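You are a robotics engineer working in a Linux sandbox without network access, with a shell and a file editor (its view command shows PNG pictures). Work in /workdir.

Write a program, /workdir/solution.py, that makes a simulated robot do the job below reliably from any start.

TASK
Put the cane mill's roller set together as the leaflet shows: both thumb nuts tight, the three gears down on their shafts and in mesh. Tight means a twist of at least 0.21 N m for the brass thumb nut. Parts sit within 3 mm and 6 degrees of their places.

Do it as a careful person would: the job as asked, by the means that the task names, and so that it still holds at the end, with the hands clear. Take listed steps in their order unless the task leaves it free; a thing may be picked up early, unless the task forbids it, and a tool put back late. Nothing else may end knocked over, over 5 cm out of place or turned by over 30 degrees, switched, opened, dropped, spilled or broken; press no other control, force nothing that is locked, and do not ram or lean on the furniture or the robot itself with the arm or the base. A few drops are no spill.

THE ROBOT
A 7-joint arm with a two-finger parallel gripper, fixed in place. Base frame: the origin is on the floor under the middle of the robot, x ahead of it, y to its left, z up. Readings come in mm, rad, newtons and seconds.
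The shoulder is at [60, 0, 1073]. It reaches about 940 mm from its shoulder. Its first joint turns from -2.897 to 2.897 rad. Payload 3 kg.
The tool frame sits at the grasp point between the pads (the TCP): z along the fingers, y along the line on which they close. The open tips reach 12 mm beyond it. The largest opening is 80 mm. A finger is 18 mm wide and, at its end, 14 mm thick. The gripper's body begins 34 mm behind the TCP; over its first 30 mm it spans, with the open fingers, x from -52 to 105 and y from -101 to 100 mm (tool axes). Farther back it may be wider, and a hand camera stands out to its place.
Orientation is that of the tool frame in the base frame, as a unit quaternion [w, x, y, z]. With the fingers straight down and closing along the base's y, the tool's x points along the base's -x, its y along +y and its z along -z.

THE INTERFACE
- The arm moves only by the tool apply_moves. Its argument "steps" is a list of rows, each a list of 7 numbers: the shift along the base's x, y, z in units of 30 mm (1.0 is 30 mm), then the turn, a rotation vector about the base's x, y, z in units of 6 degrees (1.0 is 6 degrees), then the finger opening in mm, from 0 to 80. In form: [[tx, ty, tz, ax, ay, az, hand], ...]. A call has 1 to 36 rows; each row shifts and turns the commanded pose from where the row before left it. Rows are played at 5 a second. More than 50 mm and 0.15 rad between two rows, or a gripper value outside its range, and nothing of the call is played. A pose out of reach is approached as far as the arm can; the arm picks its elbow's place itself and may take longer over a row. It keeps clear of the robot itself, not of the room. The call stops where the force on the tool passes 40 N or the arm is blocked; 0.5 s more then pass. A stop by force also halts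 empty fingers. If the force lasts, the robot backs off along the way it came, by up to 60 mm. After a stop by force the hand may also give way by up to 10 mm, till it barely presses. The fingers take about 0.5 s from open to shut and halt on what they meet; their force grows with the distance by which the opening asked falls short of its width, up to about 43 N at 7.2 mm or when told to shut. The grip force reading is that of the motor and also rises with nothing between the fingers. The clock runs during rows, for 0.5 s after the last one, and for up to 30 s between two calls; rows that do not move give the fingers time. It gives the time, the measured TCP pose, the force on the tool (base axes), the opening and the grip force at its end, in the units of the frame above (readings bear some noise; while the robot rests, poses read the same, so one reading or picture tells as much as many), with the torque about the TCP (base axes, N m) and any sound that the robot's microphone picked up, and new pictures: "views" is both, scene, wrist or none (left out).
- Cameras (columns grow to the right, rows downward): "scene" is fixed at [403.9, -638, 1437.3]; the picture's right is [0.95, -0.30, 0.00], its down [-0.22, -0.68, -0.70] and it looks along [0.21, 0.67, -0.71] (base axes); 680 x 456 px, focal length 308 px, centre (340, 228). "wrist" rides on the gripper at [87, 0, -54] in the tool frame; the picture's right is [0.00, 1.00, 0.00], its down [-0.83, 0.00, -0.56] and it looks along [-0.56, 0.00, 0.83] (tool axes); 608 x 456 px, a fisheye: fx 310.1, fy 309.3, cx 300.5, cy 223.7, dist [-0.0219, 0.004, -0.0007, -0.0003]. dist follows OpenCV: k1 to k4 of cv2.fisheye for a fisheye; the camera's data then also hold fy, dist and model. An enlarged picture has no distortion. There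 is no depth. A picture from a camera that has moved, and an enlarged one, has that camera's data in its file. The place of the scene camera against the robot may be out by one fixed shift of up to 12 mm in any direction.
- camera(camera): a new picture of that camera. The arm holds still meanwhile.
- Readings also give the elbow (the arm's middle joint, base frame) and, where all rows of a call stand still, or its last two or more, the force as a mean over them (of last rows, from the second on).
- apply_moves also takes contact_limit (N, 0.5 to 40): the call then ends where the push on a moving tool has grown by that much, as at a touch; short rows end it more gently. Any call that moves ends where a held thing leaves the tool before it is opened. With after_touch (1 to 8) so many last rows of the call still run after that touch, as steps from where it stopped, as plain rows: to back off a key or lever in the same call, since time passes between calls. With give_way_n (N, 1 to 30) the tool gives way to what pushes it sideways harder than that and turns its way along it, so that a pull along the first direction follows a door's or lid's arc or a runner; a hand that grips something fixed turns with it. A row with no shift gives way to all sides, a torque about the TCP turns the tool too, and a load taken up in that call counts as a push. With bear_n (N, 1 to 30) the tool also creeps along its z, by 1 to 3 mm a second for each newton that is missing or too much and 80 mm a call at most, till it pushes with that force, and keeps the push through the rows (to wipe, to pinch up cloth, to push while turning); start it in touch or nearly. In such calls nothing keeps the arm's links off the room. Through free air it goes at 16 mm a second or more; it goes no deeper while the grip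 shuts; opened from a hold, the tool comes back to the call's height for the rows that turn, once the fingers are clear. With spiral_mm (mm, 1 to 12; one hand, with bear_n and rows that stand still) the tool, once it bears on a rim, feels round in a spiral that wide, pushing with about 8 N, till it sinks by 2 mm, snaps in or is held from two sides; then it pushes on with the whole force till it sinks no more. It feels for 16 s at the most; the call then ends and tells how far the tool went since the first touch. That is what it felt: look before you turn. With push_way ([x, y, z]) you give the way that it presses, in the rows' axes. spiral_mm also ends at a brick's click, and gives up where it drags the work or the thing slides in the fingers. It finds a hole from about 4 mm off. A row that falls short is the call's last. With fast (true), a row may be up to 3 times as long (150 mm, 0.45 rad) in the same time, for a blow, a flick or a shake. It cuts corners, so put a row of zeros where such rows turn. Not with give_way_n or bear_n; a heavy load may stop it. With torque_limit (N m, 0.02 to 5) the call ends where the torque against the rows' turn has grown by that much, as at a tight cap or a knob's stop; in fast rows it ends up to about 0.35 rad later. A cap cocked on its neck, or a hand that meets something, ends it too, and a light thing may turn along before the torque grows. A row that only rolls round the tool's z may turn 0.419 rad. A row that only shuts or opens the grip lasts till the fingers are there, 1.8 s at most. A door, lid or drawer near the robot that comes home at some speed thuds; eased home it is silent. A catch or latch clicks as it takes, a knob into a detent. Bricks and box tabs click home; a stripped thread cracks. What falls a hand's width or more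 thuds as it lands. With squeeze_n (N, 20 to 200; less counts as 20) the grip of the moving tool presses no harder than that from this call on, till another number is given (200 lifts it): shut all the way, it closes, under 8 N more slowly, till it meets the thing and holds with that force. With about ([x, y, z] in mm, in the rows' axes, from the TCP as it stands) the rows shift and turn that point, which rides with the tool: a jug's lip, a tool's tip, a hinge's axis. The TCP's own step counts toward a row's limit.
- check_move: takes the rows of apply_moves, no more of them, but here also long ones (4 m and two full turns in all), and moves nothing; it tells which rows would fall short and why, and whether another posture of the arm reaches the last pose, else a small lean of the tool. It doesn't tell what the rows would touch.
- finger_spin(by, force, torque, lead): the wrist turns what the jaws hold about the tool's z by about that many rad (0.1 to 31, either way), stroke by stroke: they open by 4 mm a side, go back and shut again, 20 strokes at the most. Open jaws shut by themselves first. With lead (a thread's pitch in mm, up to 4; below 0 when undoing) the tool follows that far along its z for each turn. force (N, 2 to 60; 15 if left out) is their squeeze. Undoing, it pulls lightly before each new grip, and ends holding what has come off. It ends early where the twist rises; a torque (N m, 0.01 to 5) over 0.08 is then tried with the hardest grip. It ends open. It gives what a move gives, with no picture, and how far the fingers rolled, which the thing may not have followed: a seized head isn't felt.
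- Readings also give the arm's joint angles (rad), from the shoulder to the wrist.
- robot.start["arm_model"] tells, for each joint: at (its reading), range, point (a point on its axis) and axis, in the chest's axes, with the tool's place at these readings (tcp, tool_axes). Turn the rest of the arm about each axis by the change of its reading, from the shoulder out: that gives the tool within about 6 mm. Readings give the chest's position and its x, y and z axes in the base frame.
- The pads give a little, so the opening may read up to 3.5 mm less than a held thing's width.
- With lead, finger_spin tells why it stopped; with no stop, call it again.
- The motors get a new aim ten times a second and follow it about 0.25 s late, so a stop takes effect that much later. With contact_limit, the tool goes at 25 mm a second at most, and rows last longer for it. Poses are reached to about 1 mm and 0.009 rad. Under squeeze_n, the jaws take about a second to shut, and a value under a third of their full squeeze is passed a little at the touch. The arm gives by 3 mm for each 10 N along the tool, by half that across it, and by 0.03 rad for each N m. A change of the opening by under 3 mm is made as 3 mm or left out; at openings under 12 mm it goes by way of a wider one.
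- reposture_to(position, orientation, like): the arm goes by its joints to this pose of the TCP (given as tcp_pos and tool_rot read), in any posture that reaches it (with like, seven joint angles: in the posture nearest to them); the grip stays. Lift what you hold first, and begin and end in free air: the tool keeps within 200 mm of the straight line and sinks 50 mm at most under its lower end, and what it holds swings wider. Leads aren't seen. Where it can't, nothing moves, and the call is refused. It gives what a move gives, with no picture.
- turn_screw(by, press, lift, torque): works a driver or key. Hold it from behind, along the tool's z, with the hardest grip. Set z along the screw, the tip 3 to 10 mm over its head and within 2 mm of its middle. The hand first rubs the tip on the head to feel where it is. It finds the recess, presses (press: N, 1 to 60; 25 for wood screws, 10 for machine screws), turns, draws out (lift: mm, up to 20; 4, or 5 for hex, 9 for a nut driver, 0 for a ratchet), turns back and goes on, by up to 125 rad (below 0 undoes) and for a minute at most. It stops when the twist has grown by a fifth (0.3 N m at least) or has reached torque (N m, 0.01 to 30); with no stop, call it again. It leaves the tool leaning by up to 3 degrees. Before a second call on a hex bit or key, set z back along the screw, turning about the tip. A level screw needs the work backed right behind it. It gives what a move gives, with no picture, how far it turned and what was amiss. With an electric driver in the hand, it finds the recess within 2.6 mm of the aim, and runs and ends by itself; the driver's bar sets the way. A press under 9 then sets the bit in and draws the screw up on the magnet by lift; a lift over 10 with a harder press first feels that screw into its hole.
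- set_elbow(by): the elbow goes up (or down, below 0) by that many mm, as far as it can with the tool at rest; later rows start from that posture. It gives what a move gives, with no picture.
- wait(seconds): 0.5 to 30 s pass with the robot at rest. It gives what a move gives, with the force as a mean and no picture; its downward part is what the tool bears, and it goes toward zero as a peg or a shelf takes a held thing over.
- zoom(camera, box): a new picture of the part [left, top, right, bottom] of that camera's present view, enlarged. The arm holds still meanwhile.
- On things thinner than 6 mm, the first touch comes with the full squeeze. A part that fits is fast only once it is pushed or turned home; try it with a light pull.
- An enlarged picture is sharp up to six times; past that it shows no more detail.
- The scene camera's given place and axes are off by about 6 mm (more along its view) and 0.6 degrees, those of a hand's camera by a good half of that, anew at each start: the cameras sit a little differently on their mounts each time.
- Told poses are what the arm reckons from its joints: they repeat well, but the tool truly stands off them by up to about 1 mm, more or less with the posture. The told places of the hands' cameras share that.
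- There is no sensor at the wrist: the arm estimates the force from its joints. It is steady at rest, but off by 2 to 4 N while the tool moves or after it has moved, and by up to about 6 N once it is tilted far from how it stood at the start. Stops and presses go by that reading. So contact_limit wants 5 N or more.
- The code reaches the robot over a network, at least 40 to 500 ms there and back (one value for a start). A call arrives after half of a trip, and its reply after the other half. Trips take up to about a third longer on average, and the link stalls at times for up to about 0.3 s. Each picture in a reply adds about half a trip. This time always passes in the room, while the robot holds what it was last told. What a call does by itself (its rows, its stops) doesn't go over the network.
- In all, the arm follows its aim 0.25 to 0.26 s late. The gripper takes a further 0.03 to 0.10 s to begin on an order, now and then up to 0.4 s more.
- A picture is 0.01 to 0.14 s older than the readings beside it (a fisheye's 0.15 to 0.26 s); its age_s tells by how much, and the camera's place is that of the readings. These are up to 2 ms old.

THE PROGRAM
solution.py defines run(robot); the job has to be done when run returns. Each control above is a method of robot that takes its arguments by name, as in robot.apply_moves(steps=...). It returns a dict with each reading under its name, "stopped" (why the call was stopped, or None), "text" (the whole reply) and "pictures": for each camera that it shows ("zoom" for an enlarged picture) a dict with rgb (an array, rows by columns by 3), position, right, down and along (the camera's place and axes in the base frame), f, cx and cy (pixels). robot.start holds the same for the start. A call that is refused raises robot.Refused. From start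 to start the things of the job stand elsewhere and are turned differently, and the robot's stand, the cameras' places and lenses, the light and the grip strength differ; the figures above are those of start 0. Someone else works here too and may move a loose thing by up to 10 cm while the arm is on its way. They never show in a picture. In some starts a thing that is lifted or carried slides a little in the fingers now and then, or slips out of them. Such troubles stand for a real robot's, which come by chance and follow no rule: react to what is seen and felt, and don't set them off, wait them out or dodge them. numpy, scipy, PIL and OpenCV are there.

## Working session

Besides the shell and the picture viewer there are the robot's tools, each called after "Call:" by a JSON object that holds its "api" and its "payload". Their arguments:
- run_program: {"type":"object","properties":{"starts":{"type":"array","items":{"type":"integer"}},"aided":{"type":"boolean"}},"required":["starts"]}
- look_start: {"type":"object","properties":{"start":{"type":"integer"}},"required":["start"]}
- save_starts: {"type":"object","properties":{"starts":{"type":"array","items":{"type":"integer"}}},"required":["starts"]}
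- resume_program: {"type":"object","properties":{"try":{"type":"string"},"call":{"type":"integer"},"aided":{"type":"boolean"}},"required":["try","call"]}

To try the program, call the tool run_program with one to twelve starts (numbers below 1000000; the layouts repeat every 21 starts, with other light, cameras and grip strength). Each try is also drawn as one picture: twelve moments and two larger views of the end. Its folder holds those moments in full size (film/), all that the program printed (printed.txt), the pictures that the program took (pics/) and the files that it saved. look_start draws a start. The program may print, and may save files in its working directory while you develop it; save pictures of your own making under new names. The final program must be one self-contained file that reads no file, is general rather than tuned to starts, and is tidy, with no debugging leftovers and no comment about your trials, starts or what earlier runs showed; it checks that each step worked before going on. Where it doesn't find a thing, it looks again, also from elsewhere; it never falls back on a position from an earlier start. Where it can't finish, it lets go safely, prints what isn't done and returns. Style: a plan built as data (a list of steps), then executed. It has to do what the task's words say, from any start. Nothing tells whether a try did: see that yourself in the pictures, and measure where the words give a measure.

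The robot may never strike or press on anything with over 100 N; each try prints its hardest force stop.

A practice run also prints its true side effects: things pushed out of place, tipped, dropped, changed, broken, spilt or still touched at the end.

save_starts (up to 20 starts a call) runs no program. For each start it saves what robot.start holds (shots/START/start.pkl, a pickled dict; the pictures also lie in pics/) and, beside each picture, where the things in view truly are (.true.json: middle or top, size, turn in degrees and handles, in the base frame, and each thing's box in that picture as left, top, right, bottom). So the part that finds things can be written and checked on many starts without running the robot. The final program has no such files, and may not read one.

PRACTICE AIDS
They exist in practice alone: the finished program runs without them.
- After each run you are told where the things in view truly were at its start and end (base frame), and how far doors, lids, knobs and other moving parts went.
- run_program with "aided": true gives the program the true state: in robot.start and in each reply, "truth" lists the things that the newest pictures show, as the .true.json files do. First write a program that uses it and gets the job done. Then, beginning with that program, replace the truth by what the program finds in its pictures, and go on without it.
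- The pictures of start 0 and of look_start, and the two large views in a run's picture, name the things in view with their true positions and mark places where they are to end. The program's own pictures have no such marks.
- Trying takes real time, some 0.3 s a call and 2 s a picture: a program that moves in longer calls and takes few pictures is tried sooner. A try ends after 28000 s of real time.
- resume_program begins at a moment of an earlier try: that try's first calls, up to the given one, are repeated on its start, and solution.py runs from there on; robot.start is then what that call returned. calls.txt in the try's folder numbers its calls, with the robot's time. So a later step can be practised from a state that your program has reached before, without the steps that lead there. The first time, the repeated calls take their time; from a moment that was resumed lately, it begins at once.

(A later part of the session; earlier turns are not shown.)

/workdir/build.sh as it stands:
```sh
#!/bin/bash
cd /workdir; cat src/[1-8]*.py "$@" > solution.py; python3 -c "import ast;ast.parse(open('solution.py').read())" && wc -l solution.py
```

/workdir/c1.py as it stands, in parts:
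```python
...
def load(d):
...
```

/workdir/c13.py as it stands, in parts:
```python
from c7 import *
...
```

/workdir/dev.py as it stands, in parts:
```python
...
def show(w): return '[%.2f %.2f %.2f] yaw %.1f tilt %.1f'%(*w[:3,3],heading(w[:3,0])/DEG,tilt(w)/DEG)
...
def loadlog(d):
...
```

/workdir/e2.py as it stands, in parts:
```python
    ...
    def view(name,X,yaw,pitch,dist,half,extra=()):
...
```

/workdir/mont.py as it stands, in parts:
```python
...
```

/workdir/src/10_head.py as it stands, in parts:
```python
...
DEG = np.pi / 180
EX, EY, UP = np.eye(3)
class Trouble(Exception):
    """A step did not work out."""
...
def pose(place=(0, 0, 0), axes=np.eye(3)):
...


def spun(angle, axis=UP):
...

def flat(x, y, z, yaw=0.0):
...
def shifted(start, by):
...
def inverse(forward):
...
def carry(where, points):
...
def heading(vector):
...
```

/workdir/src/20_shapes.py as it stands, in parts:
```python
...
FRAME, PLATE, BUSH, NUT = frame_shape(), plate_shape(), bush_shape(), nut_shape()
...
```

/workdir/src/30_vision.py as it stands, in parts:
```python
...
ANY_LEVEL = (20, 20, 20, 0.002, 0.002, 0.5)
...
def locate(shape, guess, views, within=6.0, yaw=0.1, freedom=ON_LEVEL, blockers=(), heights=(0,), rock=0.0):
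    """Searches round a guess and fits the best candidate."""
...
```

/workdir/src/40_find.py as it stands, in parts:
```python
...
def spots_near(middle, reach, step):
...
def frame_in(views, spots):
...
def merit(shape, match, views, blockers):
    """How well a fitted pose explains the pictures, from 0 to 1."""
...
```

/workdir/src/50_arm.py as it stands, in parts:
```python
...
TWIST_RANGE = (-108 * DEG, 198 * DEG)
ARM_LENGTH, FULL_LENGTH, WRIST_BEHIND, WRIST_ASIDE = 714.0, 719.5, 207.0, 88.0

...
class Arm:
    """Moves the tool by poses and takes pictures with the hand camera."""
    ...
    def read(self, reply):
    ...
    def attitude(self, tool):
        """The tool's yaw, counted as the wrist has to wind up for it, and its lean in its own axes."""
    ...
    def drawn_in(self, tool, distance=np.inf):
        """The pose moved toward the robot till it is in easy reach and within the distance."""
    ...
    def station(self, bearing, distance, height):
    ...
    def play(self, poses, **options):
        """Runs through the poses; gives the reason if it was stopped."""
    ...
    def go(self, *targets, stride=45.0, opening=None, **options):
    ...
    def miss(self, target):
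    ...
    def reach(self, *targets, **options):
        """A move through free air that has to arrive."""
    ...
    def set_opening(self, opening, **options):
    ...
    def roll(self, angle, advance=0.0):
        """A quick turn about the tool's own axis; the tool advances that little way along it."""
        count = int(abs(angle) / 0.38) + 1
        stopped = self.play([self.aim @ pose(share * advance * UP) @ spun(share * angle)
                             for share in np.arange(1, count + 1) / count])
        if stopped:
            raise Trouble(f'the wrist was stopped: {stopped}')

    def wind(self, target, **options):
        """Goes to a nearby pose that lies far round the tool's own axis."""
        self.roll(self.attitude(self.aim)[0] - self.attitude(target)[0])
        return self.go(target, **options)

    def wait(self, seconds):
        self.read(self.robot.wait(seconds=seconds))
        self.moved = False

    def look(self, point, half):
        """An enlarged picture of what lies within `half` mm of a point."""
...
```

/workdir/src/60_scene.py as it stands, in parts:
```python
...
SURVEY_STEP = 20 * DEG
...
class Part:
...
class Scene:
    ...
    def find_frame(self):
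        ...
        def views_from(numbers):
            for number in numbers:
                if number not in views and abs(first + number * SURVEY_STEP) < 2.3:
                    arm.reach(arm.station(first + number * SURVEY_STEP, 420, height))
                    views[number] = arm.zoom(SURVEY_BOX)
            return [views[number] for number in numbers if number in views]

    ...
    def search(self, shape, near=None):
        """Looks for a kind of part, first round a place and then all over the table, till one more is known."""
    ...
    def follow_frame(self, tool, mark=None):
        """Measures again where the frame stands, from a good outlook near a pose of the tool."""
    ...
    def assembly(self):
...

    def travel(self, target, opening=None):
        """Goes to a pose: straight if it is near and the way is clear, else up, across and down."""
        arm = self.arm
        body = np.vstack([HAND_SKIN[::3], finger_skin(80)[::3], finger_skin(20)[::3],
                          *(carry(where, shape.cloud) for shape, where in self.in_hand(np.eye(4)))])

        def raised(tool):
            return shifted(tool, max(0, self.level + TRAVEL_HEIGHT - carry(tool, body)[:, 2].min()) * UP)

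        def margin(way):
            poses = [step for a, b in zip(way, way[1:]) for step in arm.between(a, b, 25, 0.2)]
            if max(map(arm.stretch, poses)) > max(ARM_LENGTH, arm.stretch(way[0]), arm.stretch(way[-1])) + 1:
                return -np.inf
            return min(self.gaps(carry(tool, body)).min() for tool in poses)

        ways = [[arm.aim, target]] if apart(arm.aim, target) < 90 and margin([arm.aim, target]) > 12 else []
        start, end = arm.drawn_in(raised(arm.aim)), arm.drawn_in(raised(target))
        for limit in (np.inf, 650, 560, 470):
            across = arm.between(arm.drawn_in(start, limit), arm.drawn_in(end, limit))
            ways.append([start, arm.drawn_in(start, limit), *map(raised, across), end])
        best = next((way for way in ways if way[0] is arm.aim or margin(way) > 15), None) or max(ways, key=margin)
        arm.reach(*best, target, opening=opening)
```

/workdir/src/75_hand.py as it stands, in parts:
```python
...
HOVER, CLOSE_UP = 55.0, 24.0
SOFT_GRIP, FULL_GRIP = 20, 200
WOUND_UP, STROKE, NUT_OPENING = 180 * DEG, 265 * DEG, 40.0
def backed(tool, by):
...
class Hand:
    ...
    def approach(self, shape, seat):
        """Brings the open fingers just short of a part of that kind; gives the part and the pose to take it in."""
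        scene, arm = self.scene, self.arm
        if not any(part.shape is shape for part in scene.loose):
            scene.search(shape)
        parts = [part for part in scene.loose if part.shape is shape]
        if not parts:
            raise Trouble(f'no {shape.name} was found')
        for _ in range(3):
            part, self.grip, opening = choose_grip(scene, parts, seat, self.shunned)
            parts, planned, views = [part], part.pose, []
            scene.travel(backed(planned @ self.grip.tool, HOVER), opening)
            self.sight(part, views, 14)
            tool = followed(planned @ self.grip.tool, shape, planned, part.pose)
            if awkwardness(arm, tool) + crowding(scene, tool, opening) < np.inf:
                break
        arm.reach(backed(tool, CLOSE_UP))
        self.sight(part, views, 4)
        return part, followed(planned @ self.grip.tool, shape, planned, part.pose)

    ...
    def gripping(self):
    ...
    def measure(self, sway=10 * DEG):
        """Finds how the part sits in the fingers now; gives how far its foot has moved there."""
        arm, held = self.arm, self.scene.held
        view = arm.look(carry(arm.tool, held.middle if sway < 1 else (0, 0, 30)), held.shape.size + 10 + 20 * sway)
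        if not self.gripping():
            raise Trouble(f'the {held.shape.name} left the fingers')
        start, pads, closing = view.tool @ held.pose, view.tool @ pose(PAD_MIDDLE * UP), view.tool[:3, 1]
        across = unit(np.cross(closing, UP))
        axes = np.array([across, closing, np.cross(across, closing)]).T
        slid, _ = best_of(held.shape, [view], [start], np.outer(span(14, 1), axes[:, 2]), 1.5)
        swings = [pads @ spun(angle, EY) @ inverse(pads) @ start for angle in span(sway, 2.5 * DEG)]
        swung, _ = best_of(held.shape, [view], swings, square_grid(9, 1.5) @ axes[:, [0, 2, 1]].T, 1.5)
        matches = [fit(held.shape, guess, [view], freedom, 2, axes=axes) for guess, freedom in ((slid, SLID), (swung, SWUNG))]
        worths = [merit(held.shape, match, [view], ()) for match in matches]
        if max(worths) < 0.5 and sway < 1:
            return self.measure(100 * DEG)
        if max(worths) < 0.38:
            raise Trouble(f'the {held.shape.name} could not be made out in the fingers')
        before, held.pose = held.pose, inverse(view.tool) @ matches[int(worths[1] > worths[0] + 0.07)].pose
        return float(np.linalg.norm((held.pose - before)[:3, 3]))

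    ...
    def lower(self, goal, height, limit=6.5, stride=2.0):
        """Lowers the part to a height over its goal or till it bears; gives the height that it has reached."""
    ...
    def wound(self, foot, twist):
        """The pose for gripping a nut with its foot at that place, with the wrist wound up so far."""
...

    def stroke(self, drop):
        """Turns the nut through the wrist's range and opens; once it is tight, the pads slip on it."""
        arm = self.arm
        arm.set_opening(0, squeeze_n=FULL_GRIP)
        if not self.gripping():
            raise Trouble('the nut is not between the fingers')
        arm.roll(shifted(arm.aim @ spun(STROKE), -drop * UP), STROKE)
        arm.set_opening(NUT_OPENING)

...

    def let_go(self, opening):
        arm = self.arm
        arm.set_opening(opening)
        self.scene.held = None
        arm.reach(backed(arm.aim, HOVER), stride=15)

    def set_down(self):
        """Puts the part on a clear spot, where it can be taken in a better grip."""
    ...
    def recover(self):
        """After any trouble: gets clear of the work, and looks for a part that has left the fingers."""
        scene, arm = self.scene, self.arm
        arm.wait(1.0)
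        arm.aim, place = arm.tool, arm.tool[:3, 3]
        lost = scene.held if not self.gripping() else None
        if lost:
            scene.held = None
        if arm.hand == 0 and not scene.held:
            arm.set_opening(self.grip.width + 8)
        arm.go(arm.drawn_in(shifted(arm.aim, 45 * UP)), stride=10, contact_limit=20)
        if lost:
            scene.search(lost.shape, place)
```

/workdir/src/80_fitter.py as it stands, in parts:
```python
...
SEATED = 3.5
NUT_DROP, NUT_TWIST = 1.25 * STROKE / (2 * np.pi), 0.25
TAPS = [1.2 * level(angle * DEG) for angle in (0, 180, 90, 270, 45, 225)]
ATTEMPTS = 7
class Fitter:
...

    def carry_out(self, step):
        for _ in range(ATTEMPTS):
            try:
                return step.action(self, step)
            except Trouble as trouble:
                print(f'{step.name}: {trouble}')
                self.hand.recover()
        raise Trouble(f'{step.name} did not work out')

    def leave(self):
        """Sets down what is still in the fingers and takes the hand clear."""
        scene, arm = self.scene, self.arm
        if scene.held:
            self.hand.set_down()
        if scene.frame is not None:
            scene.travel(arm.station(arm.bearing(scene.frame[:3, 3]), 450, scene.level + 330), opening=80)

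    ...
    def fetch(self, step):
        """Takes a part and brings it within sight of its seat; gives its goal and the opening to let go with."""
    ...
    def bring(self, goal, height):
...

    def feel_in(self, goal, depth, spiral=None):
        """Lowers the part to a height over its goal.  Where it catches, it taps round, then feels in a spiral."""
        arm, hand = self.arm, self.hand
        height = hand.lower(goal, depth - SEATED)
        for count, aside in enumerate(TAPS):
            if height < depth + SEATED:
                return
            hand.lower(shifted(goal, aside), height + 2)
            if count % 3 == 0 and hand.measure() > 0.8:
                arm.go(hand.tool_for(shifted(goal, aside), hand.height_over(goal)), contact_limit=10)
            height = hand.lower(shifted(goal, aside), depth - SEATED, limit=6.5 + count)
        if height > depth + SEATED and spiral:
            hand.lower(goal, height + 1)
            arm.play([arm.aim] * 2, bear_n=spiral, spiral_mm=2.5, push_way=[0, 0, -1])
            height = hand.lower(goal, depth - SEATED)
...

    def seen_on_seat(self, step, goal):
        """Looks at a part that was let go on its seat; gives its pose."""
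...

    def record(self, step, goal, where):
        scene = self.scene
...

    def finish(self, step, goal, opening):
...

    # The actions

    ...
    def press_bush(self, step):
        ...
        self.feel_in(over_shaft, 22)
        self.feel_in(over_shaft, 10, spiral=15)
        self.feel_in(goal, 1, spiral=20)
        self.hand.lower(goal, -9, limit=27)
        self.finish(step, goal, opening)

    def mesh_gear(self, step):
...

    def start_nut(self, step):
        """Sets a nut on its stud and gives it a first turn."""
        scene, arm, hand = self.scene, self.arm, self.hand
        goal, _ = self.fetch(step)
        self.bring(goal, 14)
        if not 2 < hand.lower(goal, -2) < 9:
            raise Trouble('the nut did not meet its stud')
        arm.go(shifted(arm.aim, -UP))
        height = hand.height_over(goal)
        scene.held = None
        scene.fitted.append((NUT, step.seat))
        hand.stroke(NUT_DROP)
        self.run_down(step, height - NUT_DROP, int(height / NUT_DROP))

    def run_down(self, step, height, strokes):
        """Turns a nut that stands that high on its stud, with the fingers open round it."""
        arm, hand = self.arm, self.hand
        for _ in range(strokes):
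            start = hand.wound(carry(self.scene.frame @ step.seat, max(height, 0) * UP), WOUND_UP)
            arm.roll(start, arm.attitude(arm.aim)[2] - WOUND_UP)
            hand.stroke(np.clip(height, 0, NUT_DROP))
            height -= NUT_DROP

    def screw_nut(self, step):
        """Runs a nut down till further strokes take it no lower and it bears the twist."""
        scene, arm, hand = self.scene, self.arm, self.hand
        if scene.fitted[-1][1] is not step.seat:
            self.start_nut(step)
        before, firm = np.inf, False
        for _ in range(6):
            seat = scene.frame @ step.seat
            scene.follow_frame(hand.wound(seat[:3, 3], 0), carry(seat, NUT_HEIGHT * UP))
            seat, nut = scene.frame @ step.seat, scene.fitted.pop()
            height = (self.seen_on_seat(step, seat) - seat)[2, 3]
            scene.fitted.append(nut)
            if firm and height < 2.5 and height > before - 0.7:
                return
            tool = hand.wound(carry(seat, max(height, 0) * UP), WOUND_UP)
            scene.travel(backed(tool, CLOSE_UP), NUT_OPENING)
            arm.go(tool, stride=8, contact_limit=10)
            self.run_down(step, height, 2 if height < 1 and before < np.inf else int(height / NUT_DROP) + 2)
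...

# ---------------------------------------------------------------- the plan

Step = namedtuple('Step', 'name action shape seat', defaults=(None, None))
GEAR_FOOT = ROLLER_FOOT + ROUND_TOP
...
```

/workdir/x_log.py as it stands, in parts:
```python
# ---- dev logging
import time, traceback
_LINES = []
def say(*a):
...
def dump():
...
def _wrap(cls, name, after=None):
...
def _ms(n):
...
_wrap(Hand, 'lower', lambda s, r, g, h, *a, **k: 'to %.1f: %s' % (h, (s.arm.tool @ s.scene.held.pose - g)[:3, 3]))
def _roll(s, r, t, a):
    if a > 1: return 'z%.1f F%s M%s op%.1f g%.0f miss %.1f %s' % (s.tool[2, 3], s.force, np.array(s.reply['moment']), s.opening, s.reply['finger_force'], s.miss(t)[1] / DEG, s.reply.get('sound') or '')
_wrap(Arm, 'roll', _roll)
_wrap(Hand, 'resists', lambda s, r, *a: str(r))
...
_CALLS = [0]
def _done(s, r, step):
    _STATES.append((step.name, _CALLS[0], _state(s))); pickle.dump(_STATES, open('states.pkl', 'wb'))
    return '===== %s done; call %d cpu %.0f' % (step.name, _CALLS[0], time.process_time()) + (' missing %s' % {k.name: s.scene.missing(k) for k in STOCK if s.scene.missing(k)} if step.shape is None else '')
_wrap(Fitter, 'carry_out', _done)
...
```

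```bash
cd /workdir; export OMP_NUM_THREADS=1 OPENBLAS_NUM_THREADS=1; (/usr/bin/time -f %MKB python c13.py 0 1 2 3 4 5 6 7 8 9 > o1.txt 2>&1 &) ; (/usr/bin/time -f %MKB python c13.py 10 11 13 14 15 16 17 18 19 > o2.txt 2>&1 &) ; sleep 5; cat o1.txt; free -m; nproc; cat /sys/fs/cgroup/memory.max 2>/dev/null; cat /sys/fs/cgroup/memory.events 2>/dev/null
```

```text
bash: line 295: /usr/bin/time: No such file or directory
               total        used        free      shared  buff/cache   available
Mem:            3984         285        3744          13         158        3699
Swap:              0           0           0
1
```

```bash
cd /workdir; export OMP_NUM_THREADS=1 OPENBLAS_NUM_THREADS=1; echo "import resource; print('rss MB',resource.getrusage(0).ru_maxrss//1024)" >> c13.py; (python c13.py 0 1 2 3 4 5 6 7 8 9 > o1.txt 2>&1 &) ; (python c13.py 10 11 13 14 15 16 17 18 19 > o2.txt 2>&1 &) ; dmesg 2>/dev/null | tail -5; cat runs/023_start35/log.txt | sed -n '/bearing plate done/,/first thumb nut done/p' | cut -c1-170
```

```text
t333 v52 carry_out ===== bearing plate done; call 171 cpu 104
t339 v53 sight thumb nut [52.13 767.59 743.98] yaw -0.1 tilt 0.0 m0.76
t345 v54 sight thumb nut [52.18 767.48 743.96] yaw 0.2 tilt 0.0 m0.80
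t345 v54 approach lean0 tw19 d688 lasting True op44
t349 v54 play {'contact_limit': 10} [ 52.6 767.2 760.3] F[-1.2 -1.5  2.2] op43.8 g0  
t351 v54 play {'squeeze_n': 200} [ 52.5 767.4 760.8] F[-1.1 -0.2  1. ] op29.2 g22  
t354 v55 measure [-0.2  -0.05 16.86] slant -0.1 moved 0.05 m0.76,0.80
t361 v56 follow_frame [399.84 555.11 739.99] yaw -151.7 tilt 0.0 sh0.87
t361 v57 measure [-0.2  -0.04 16.83] slant -0.1 moved 0.03 m0.78,0.80
t367 v58 measure [-0.2  -0.01 16.82] slant -0.1 moved 0.03 m0.79,0.79
t370 v58 play {'contact_limit': 6.5} [321.2 512.5 876.6] F[-1.2 -0.9  0.1] op28.9 g22  TOUCH
t370 v58 lower to -2.0: [ 0.45 -0.08  5.59]
t372 v58 play {'squeeze_n': 200} [321.2 512.4 876.6] F[-1.2 -1.4  2.5] op28.9 g22  
t376 v58 roll z875.8 F[-2.4 -4.8  4.9] M[ 0.24 -0.13  0.09] op28.8 g22 miss 0.4 
FREE TEST
t379 v58 play {'squeeze_n': 200} [320.  512.  875.8] F[-0.9 -1.1  1.1] op28.8 g22  
t382 v58 play {'torque_limit': 0.25} [320.1 512.2 875.7] F[-2.7 -1.3  3.9] op28.8 g22  M[-0.04 -0.17  0.17] 
t383 v58 resists False
t389 v58 play {'squeeze_n': 200} [321.3 512.6 874.4] F[-1.3  0.6  0.2] op29.2 g22  
t392 v58 roll z873.5 F[-5.3 -4.7  3.9] M[-0.01  0.02  0.15] op28.8 g22 miss 0.2 
t399 v58 play {'squeeze_n': 200} [321.3 512.5 873.1] F[-0.8  0.2  1.4] op29.2 g23  
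t403 v58 roll z872.2 F[-3.2 -4.1  1.3] M[ 0.11 -0.25  0.01] op28.8 g22 miss 0.5 
t409 v58 play {'squeeze_n': 200} [321.2 512.5 871.7] F[-1.2 -0.9 -0.3] op29.2 g22  
t413 v58 roll z870.9 F[-2.8 -4.9  0.7] M[ 0.09 -0.19  0.03] op28.8 g22 miss 0.4 
t421 v58 play {'squeeze_n': 200} [321.5 512.5 870.6] F[-0.4 -2.2  0.6] op29.2 g22  
t425 v58 roll z869.6 F[-2.4 -5.9  3.2] M[ 0.4  -0.07 -0.07] op28.8 g22 miss 0.4 
t431 v58 play {'squeeze_n': 200} [321.1 512.3 869.5] F[-0.5 -0.3  0.2] op29.2 g22  
t435 v58 roll z868.7 F[-1.8 -5.6  4.6] M[ 0.16 -0.24 -0.07] op28.8 g22 miss 0.4 
t441 v58 play {'squeeze_n': 200} [321.  512.  867.4] F[-0.5 -1.1  1.6] op29.2 g22  
t445 v58 roll z867.5 F[ 1.3 -6.2  1.5] M[ 0.24 -0.12  0.2 ] op28.9 g22 miss 0.5 
t453 v59 follow_frame [400.30 554.81 739.99] yaw -151.6 tilt 0.0 sh0.85
t453 v60 seen_on_seat [-0.06 -0.08 -1.45] tilt 0.0 m0.73
t462 v60 play {'contact_limit': 10} [320.9 511.5 870.3] F[ 0.  -0.7  2.1] op39.8 g0  
t464 v60 play {'squeeze_n': 200} [320.6 511.7 870.6] F[-1.4 -0.1  1.2] op29.2 g22  
t468 v60 roll z870.5 F[ 1.7 -2.8  1.1] M[ 0.1   0.1  -0.21] op28.9 g22 miss 0.6 
t472 v60 play {'squeeze_n': 200} [320.6 511.3 870.3] F[-1.2  0.3  0.6] op29.4 g22  
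t473 v60 play {'torque_limit': 0.25} [320.8 511.3 870.4] F[-1.   0.5  0.4] op29.5 g22  M[ 0.2  -0.13 -0.12] stopped in row 3: the torque grew by the amount asked; the com
t474 v60 resists True
t478 v61 follow_frame [399.96 554.60 739.99] yaw -151.6 tilt 0.0 sh0.85
t478 v62 seen_on_seat [-0.04 -0.12 -1.55] tilt 0.0 m0.74
t478 v62 carry_out ===== first thumb nut done; call 242 cpu 106
```

```bash
cd /workdir; for d in runs/023_start22 runs/023_start35 runs/020_start12; do echo == $d; grep -E " lower |=====|spiral|seen_on" $d/log.txt | sed -e 's/^t[0-9]* v[0-9]* //' | awk '/=====/{print " <" $3 $4 $5 ">"; next} /spiral/{printf "SP "; next} /seen_on/{gsub(/[\[\]]/," "); printf "seen %s ", $4; next} {gsub(/[\[\]]/," "); printf "%s%.1f ", $3, $6}' ; done; cat o1.txt o2.txt
```

```text
== runs/023_start22
 <findtheframe>
17.0:16.4 -3.5:0.9 seen -0.09  <largerollerdone;>
17.0:16.7 -3.5:1.0 seen -0.41  <firstsmallroller>
17.0:16.4 -3.5:0.6 seen -0.86  <secondsmallroller>
-3.5:0.2 seen -0.06  <bearingplatedone;>
-2.0:5.2 seen -0.75 seen -0.72  <firstthumbnut>
-2.0:6.8 seen -1.86 seen -2.08  <secondthumbnut>
18.5:18.0 6.5:6.0 -2.5:4.7 6.7:6.7 -2.5:6.7 8.7:8.6 -2.5:6.2 8.2:8.0 -2.5:6.4 8.4:8.5 -2.5:5.9 7.9:7.8 -2.5:5.5 7.5:7.8 -2.5:5.6 6.6:6.1 SP -2.5:0.1 -9.0:-0.0 seen -0.43  <bushofthe>
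18.5:18.5 6.5:16.0 18.0:18.2 6.5:15.9 17.9:17.8 6.5:15.3 17.3:17.8 6.5:15.6 17.6:17.3 6.5:6.8 -2.5:0.7 -9.0:0.5 seen 0.89  <bushofthe>
18.5:18.4 6.5:15.8 17.8:17.9 6.5:15.9 17.9:18.5 6.5:15.6 17.6:17.6 6.5:15.9 17.9:17.6 6.5:6.2 -2.5:5.9 7.9:7.7 -2.5:5.4 7.4:8.0 -2.5:5.4 7.4:7.5 -2.5:6.0 8.0:8.2 -2.5:0.6 -9.0:0.0 seen 0.46  <bushofthe>
-3.5:0.7 seen 0.14  <largegeardone;>
20.0:19.5 9.5:8.8 -3.5:0.5 seen 0.72  <firstsmallgear>
20.0:19.4 9.5:11.0 -3.5:0.4 seen 0.29  <secondsmallgear>
== runs/023_start35
 <findtheframe>
17.0:16.3 -3.5:0.3 seen -0.54  <largerollerdone;>
17.0:16.8 -3.5:0.9 seen -0.31  <firstsmallroller>
17.0:16.1 -3.5:0.9 seen -0.07  <secondsmallroller>
-3.5:-0.3 seen 0.28  <bearingplatedone;>
-2.0:5.6 seen -1.45 seen -1.55  <firstthumbnut>
-3.0:-0.0 -2.0:6.2 seen -0.91 seen -1.02  <secondthumbnut>
18.5:32.4 34.4:34.5 18.5:18.4 6.5:6.4 -2.5:6.1 8.1:7.7 -2.5:5.3 7.3:7.1 -2.5:5.7 7.7:7.8 -2.5:0.1 -9.0:-1.4 seen 0.89  <bushofthe>
18.5:19.3 6.5:7.1 -2.5:0.5 -9.0:-0.9 seen 0.71  <bushofthe>
18.5:19.0 6.5:6.8 -2.5:4.8 6.8:6.4 -2.5:0.9 -9.0:0.2 seen 1.02  <bushofthe>
-3.5:0.5 seen 0.94  <largegeardone;>
20.0:20.2 9.5:10.4 -3.5:8.9 10.9:10.7 -3.5:9.5 11.5:11.5 -3.5:9.2 11.2:11.1 -3.5:8.9 10.9:11.1 -3.5:11.1 13.1:12.7 -3.5:10.8 12.8:12.4 -3.5:10.2 11.2:11.1 SP -3.5:1.4 seen 1.32  <firstsmallgear>
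20.0:20.1 9.5:10.9 -3.5:0.7 seen 0.45  <secondsmallgear>
== runs/020_start12
 <findtheframe>
20.0:19.8 15.0:15.2 -3.5:1.9 seen 0.45  <largerollerdone;>
20.0:19.9 15.0:15.2 -3.5:0.8 seen -0.01  <firstsmallroller>
20.0:19.9 15.0:14.9 -3.5:0.4 seen -0.09  <secondsmallroller>
-3.5:0.3 seen 0.4  <bearingplatedone;>
-2.0:7.4 seen 4.89 seen 2.19 seen -0.21 seen -0.02 seen -1.37  <firstthumbnut>
-2.0:6.9 seen 4.03 seen 1.45 seen 1.56 seen 0.8  <secondthumbnut>
-5.0:-0.1 20.5:20.0 -3.5:16.5 SP -9.0:1.8 seen 1.48  <bushofthe>
-5.0:1.2 20.5:19.4 -3.5:1.6 -9.0:0.1 seen 2.65  <bushofthe>
20.5:20.6 -3.5:6.6 SP -9.0:0.4 seen 2.11  <bushofthe>
-3.5:2.1 seen 1.64  <largegeardone;>
9.0:11.0 -3.5:1.8 seen 1.88  <firstsmallgear>
9.0:9.1 -3.5:2.2 seen 1.26  <secondsmallgear>
0 missing {} bad [] [('roll', 2), ('gear', 2)] leaf [3] 34+5
10 missing {} bad [] [('roll', 1), ('gear', 1)] leaf [4] 22+5
```

```bash
cd /workdir; cat > ed.py <<'E'
def sub(path, old, new):
    s=open('/workdir/src/'+path).read()
    assert s.count(old)==1, (path, s.count(old), old)
    open('/workdir/src/'+path,'w').write(s.replace(old,new))
def cut(path, start, end, new):
    s=open('/workdir/src/'+path).read()
    assert s.count(start)==1, (path, s.count(start), start)
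    a=s.index(start); b=s.index(end,a) if end else len(s)
    open('/workdir/src/'+path,'w').write(s[:a]+new+s[b:])
E
python - <<'E'
from ed import *
p='75_hand.py'
cut(p,"    def stroke(self, drop):","    def let_go(",'''    def held_fast(self):
        """Whether the part in the fingers withstands a light pull."""
        arm = self.arm
        start, end = arm.tool, shifted(arm.aim, 8 * UP)
        for _ in range(2):
            arm.go(end, stride=1.5, contact_limit=6.5)
        return (arm.tool - start)[2, 3] < 3.5

    def pinch_nut(self, squeeze):
        self.arm.set_opening(0, squeeze_n=squeeze)
        if not self.gripping():
            raise Trouble('the nut is not between the fingers')

    def stroke(self, drop):
        """Turns the nut through the wrist's range and opens.  The soft grip slips on it once it is well tight."""
        self.pinch_nut(SOFT_GRIP)
        self.arm.roll(STROKE, drop)
        self.arm.set_opening(NUT_OPENING)

    def resists(self, twist):
        """Whether the nut bears that twist.  The wrist first takes up its own slack."""
        arm = self.arm
        arm.roll(5 * DEG)
        self.pinch_nut(FULL_GRIP)
        stopped = arm.play([arm.aim @ spun(k * 3 * DEG) for k in range(1, 6)], torque_limit=twist)
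        return 'torque' in (stopped or '')

''')
sub(p,'''        before, held.pose = held.pose, inverse(view.tool) @ matches[int(worths[1] > worths[0] + 0.07)].pose
''','''        has_swung = np.linalg.norm(matches[1].pose[:3, 2] - start[:3, 2]) > 2.5 * DEG
        best = matches[int(worths[1] > worths[0] + (0.07 if has_swung else 0.15))]
        before, held.pose = held.pose, inverse(view.tool) @ best.pose
''')
sub(p,'''        if lost:
            scene.search(lost.shape, place)''','''        scene.unwind()
        if lost:
            scene.search(lost.shape, place)''')
p='80_fitter.py'
sub(p,"NUT_DROP, NUT_TWIST = 1.25 * STROKE / (2 * np.pi), 0.25","NUT_DROP, NUT_TWIST = 1.25 * STROKE / (2 * np.pi), 0.23")
cut(p,"    def carry_out(","    def leave(",'''    def carry_out(self, step):
        """After a trouble the step is begun again, after every second one with a fresh grip."""
        self.scene.unwind()
        for attempt in range(ATTEMPTS):
            try:
                if attempt:
                    self.hand.recover()
                if attempt % 2 == 0 and self.scene.held:
                    self.hand.set_down()
                return step.action(self, step)
            except Trouble as trouble:
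                print(f'{step.name}: {trouble}')
        raise Trouble(f'{step.name} did not work out')

''')
sub(p,'''        scene, arm = self.scene, self.arm
        if scene.held:
            self.hand.set_down()
''','''        scene, arm = self.scene, self.arm
        if scene.held:
            self.hand.set_down()
''')
sub(p,"def feel_in(self, goal, depth, spiral=None):","def feel_in(self, goal, depth, push=6.5, spiral=None):")
sub(p,"        height = hand.lower(goal, depth - SEATED)\n        for count","        height = hand.lower(goal, depth - SEATED, push)\n        for count")
sub(p,"depth - SEATED, limit=6.5 + count)","depth - SEATED, push + count)")
cut(p,"    def record(","    # The actions",'''    def finish(self, step, goal, opening, push=9):
        """Presses the part home, lets it go and makes sure that it stays there."""
        scene, shape = self.scene, step.shape
        if self.hand.lower(goal, -9, push) < -6.5:
            raise Trouble(f'the {shape.name} found nothing to rest on')
        self.hand.let_go(opening)
        where = self.seen_on_seat(step, goal)
        if (where - goal)[2, 3] > SEATED:
            scene.loose.append(Part(shape, where))
            raise Trouble(f'the {shape.name} is not down on its seat')
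        yaw = heading((goal if shape is PLATE else where)[:3, 0])
        scene.fitted.append((shape, inverse(scene.frame) @ flat(*goal[:3, 3], yaw)))

''')
sub(p,'''        self.feel_in(over_shaft, 10, spiral=15)
        self.feel_in(goal, 1, spiral=20)
        self.hand.lower(goal, -9, limit=27)
        self.finish(step, goal, opening)
''','''        self.feel_in(over_shaft, 10, push=12, spiral=15)
        self.feel_in(goal, 1, push=13, spiral=20)
        self.finish(step, goal, opening, push=27)
''')
cut(p,"    def start_nut(","\n\n# ---------------------------------------------------------------- the plan",'''    def start_nut(self, step):
        """Sets a nut on its stud and gives it a first turn; gives the place of its foot once the thread has taken it."""
        scene, arm, hand = self.scene, self.arm, self.hand
        goal, _ = self.fetch(step)
        self.bring(goal, 14)
        height = hand.lower(goal, -2)
        if not 2 < height < 9:
            raise Trouble('the nut did not meet its stud')
        arm.go(shifted(arm.aim, -UP))
        arm.roll(STROKE, NUT_DROP)
        if not hand.held_fast():
            raise Trouble('the thread did not take the nut')
        arm.set_opening(NUT_OPENING)
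        scene.held = None
        scene.fitted.append((NUT, step.seat))
        return goal[:3, 3] + (height - NUT_DROP) * UP

    def run_down(self, step, foot):
        """Turns a nut that stands between the open fingers till it has twice borne the twist; tells whether it has."""
        hand, borne = self.hand, 0
        seat = (self.scene.frame @ step.seat)[2, 3]
        for height in np.arange(max(foot[2] - seat, 0), -7 * NUT_DROP, -NUT_DROP):
            self.arm.wind(hand.wound(np.r_[foot[:2], seat + max(height, 0)], WOUND_UP))
            borne += height <= 0 and hand.resists(NUT_TWIST)
            hand.stroke(np.clip(height, 0, NUT_DROP))
            if borne == 2:
                return True
        return False

    def nut_on(self, step):
        """Looks at a nut on its stud from two sides; gives the place of its foot."""
        scene, views = self.scene, []
        seat = scene.frame @ step.seat
        for twist in (-85 * DEG, 95 * DEG):
            scene.travel(backed(self.hand.wound(seat[:3, 3], twist), HOVER), NUT_OPENING)
            views.append(self.arm.look(carry(seat, NUT.middle), 40))
        blockers = scene.assembly()[:-1]
        match = locate(NUT, seat, views, 14, freedom=ANY_LEVEL, blockers=blockers, heights=(0, 2, 4, 6))
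        if merit(NUT, match, views, blockers) < 0.42:
            scene.follow_frame(self.arm.aim)
            raise Trouble('the nut does not show on its stud')
        return match.pose[:3, 3]

    def screw_nut(self, step):
        """Runs a nut down till it bears the twist and is seen to sit on the plate."""
        scene, arm = self.scene, self.arm
        firm = scene.fitted[-1][1] is not step.seat and self.run_down(step, self.start_nut(step))
        for _ in range(3):
            foot = self.nut_on(step)
            if firm and foot[2] < (scene.frame @ step.seat)[2, 3] + 2.5:
                return
            tool = self.hand.wound(foot, 95 * DEG)
            arm.reach(backed(tool, CLOSE_UP))
            arm.go(tool, stride=8, contact_limit=10)
            firm = self.run_down(step, foot)
        if not firm:
            scene.fitted.pop()
            scene.loose.append(Part(NUT, pose(foot)))
        raise Trouble('the nut does not come tight')
''')
p='60_scene.py'
sub(p,"abs(first + number * SURVEY_STEP) < 2.3","abs(first + number * SURVEY_STEP) < 2")
sub(p,'''    def travel(self, target, opening=None):''','''    def unwind(self):
        """Where the arm's first joint has wandered off, brings the arm back to its plain posture high over the table."""
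        arm = self.arm
        bearing = arm.bearing(arm.tool[:3, 3])
        if self.frame is not None and abs(arm.reply['joint angles'][0] - bearing) > 55 * DEG:
            arm.go(arm.drawn_in(pose((*arm.tool[:2, 3], self.level + 400), arm.tool[:3, :3])))
            arm.reposture(arm.station((bearing + arm.bearing(self.frame[:3, 3])) / 2, 470, self.level + 400))

    def travel(self, target, opening=None):''')
p='50_arm.py'
sub(p,'''    def wait(self, seconds):''','''    def reposture(self, tool):
        """Goes by the joints to an upright pose, with the elbow on top."""
        *xyz, w = Rotation.from_matrix(tool[:3, :3]).as_quat()
        try:
            self.read(self.robot.reposture_to(position=tool[:3, 3].tolist(), orientation=np.r_[w, xyz].tolist(),
                                              like=[self.bearing(tool[:3, 3]), *PLAIN_POSTURE]))
        except self.robot.Refused as refusal:
            print(f'The arm stays in its posture: {refusal}')
        self.aim = self.tool

    def wait(self, seconds):''')
sub(p,"ARM_LENGTH, FULL_LENGTH,","PLAIN_POSTURE = (0.0, 0.0, 2.1, 0.0, 1.0, 0.0)\nARM_LENGTH, FULL_LENGTH,")
E
cat o1.txt o2.txt; python - <<'E'
import pickle
for s in (0,1,2,3):
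    d=pickle.load(open('/workdir/shots/%d/start.pkl'%s,'rb')); print(d['tcp_pos'],d['tool_rot'],d['joint angles'])
print(d['arm_model']['range'] if 'range' in d['arm_model'] else d['arm_model'].keys())
E
```

```text
0 missing {} bad [] [('roll', 2), ('gear', 2)] leaf [3] 34+5
1 missing {} bad [('small roller', 4, array([699., 391., 799.]))] [('roll', 1), ('gear', 3)] leaf [4] 34+6
10 missing {} bad [] [('roll', 1), ('gear', 1)] leaf [4] 22+5
11 missing {} bad [] [('roll', 1), ('gear', 1)] leaf [2] 23+6
[423.6, 306.7, 1013.2] [0.0, -0.001, 1.0, 0.0] [0.7, -0.143, 0.002, 2.393, 0.0, 0.89, 0.698]
[302.3, -291.1, 1025.4] [-0.002, -0.003, 1.0, 0.0] [-0.826, -0.464, -0.049, 2.665, -0.03, 0.942, -0.857]
[143.4, 500.6, 1083.8] [0.0, 0.002, 1.0, 0.0] [1.344, -0.129, 0.059, 2.183, 0.009, 1.086, 1.401]
[312.9, 454.2, 1029.1] [0.0, 0.0, 1.0, 0.0] [1.045, -0.035, 0.017, 2.225, 0.0, 0.951, 1.063]
[[-2.86234, 2.86234], [-1.72788, 1.72788], [-2.86234, 2.86234], [0.10472, 3.03687], [-2.86234, 2.86234], [-0.57596, 3.12414], [-3.64774, 2.07694]]
```

```bash
cd /workdir; python - <<'E'
from ed import *
cut('50_arm.py',"        stopped = self.play([self.aim @ pose(share * advance * UP)","    def wind(",'''        return self.play([self.aim @ pose(share * advance * UP) @ spun(share * angle)
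                          for share in np.arange(1, count + 1) / count])

''')
cut('50_arm.py',"    def wind(","    def reposture(",'''    def wind(self, target):
        """Goes to a nearby pose that lies far round the tool's own axis."""
        self.roll(self.attitude(self.aim)[0] - self.attitude(target)[0])
        self.reach(target)

''')
sub('75_hand.py','''        self.arm.roll(STROKE, drop)
        self.arm.set_opening(NUT_OPENING)
''','''        stopped = self.arm.roll(STROKE, drop)
        self.arm.set_opening(NUT_OPENING)
        if stopped:
            raise Trouble(f'the wrist was stopped: {stopped}')
''')
sub('80_fitter.py','''        if scene.held:
            self.hand.set_down()
        if scene.frame''','''        if arm.hand == 0:
            self.hand.recover()
        if scene.held:
            self.hand.set_down()
        if scene.frame''')
s=open('x_log.py').read()
s=s.replace('''def _roll(s, r, t, a):
    if a > 1: return 'z%.1f F%s M%s op%.1f g%.0f miss %.1f %s' % (s.tool[2, 3], s.force, np.array(s.reply['moment']), s.opening, s.reply['finger_force'], s.miss(t)[1] / DEG, s.reply.get('sound') or '')
''','''def _roll(s, r, a, adv=0):
    if a > 1 and s.hand == 0: return '%s F%s M%s op%.1f g%.0f miss %.1f %s' % (s.tool[:3, 3], s.force, np.array(s.reply['moment']), s.opening, s.reply['finger_force'], s.miss(s.aim)[1] / DEG, s.reply.get('sound') or '')
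_wrap(Hand, 'held_fast', lambda s, r: str(r))
_wrap(Arm, 'reposture', lambda s, r, t: str(s.reply['joint angles']) + str(s.miss(t)))
_wrap(Fitter, 'nut_on', lambda s, r, st: '%s %s' % (r - (s.scene.frame @ st.seat)[:3, 3], _ms(1)))
_KNOWN = ('clock','tcp_pos','tool_rot','contact_force','mean force','moment','opening','finger_force','joint angles','elbow','chest position','chest axes','taken','stops so far',"joints allow a turn about the tool's z of")
_read = Arm.read
def _logged_read(self, r):
    extra = [l[:110] for l in r.get('text', '').split('\\n') if l.split(':')[0] not in _KNOWN and l.strip() and 'stopped in' not in l and 'pictures' not in r.keys() | {''} - {'pictures'} - {k for k in r if k == 'pictures'} ]
    extra = [l for l in r.get('text', '').split('\\n') if any(w in l for w in ('sound', 'hear', 'thud', 'click', 'crack', 'short', 'microph'))]
    if extra: say('t%d' % r['clock'], 'EXTRA', [l[:140] for l in extra], [k for k in r if k not in _KNOWN])
    return _read(self, r)
Arm.read = _logged_read
''')
s=s.replace("    extra = [l[:110] for l in r.get('text', '').split('\\n') if l.split(':')[0] not in _KNOWN and l.strip() and 'stopped in' not in l and 'pictures' not in r.keys() | {''} - {'pictures'} - {k for k in r if k == 'pictures'} ]\n","")
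s=s.replace("return '===== %s done; call %d cpu %.0f' % (step.name, _CALLS[0], time.process_time())","dump(); return '===== %s done; call %d cpu %.0f rss %d dq %.0f' % (step.name, _CALLS[0], time.process_time(), resource.getrusage(0).ru_maxrss // 1024, (s.arm.reply['joint angles'][0] - s.arm.bearing(s.arm.tool[:3, 3])) / DEG)")
s=s.replace("import time, traceback","import time, traceback, resource")
open('x_log.py','w').write(s)
E
./build.sh x_dev.py x_log.py; python -c "
import runpy; runpy.run_path('solution.py')"; cat o1.txt o2.txt
```

```text
1965 solution.py
0 missing {} bad [] [('roll', 2), ('gear', 2)] leaf [3] 34+5
1 missing {} bad [('small roller', 4, array([699., 391., 799.]))] [('roll', 1), ('gear', 3)] leaf [4] 34+6
2 missing {} bad [('large roller', 4, array([269., 569., 802.]))] [('roll', 2), ('gear', 1)] leaf [4] 21+5
10 missing {} bad [] [('roll', 1), ('gear', 1)] leaf [4] 22+5
11 missing {} bad [] [('roll', 1), ('gear', 1)] leaf [2] 23+6
13 missing {} bad [] [('roll', 1), ('gear', 1)] leaf [2] 34+6
```

```bash
cd /workdir; export OMP_NUM_THREADS=1 OPENBLAS_NUM_THREADS=1; cat > c18.py <<'E'
from dev import *
import time
V=loadlog('runs/023_start24')[:3]
sh=np.array([60,0,1073.]); t=time.time()
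m=frame_in(V,spots_near(sh-330*UP,1000,5)); print(m and (show(m.pose),m.share,m.count),time.time()-t)
E
python c18.py; sleep 200; cat o1.txt o2.txt
```

```text
('[495.92 524.29 735.19] yaw 126.8 tilt 0.0', np.float64(0.7407407407407407), 270) 6.44368314743042
0 missing {} bad [] [('roll', 2), ('gear', 2)] leaf [3] 34+5
1 missing {} bad [('small roller', 4, array([699., 391., 799.]))] [('roll', 1), ('gear', 3)] leaf [4] 34+6
2 missing {} bad [('large roller', 4, array([269., 569., 802.]))] [('roll', 2), ('gear', 1)] leaf [4] 21+5
3 missing {} bad [] [('roll', 1), ('gear', 1)] leaf [2] 52+5
4 missing {} bad [] [('roll', 2), ('gear', 3)] leaf [3] 34+5
5 missing {} bad [('bearing plate', 4, array([ 771., -200.,  770.])), ('small roller', 4, array([606., 534., 801.])), ('small roller', 5, array([753., 330., 801.])), ('bush', 5, array([ 671., -233.,  750.])), ('bush', 5, array([ 675., -124.,  751.])), ('bush', 4, array([ 668., -285.,  750.])), ('thumb nut', 6, array([827., 339., 751.])), ('thumb nut', 5, array([813., 438., 751.])), ('large gear', 4, array([ 596., -199.,  753.]))] [('roll', 5), ('gear', 5)] leaf [7] 24+6
6 missing {} bad [('bush', 4, array([572., 200., 748.]))] [('roll', 0), ('gear', 1)] leaf [3] 29+5
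7 missing {} bad [] [('roll', 1), ('gear', 2)] leaf [3] 26+6
8 missing {} bad [] [('roll', 1), ('gear', 1)] leaf [2] 25+6
10 missing {} bad [] [('roll', 1), ('gear', 1)] leaf [4] 22+5
11 missing {} bad [] [('roll', 1), ('gear', 1)] leaf [2] 23+6
13 missing {} bad [] [('roll', 1), ('gear', 1)] leaf [2] 34+6
14 missing {} bad [('large roller', 4, array([236., 517., 769.]))] [('roll', 1), ('gear', 0)] leaf [2] 33+7
15 missing {} bad [] [('roll', 1), ('gear', 1)] leaf [3] 48+5
16 missing {} bad [] [('roll', 2), ('gear', 3)] leaf [2] 33+6
17 missing {} bad [('thumb nut', 4, array([690., 396., 752.])), ('small roller', 4, array([665., 572., 761.]))] [('roll', 2), ('gear', 1)] leaf [2] 33+5
18 missing {} bad [] [('roll', 1), ('gear', 0)] leaf [3] 26+6
19 missing {} bad [] [('roll', 1), ('gear', 3)] leaf [2] 22+5
rss MB 369
```

```bash
cd /workdir; sleep 20; tail -2 o1.txt; cat > mon.sh <<'E'
while true; do echo $(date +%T) $(free -m | awk '/Mem/{print $3}') $(pgrep -fc robot_link); sleep 20; done > /workdir/mem.txt
E
nohup sh mon.sh >/dev/null 2>&1 &
```

```text
7 missing {} bad [] [('roll', 1), ('gear', 2)] leaf [3] 26+6
8 missing {} bad [] [('roll', 1), ('gear', 1)] leaf [2] 25+6
```

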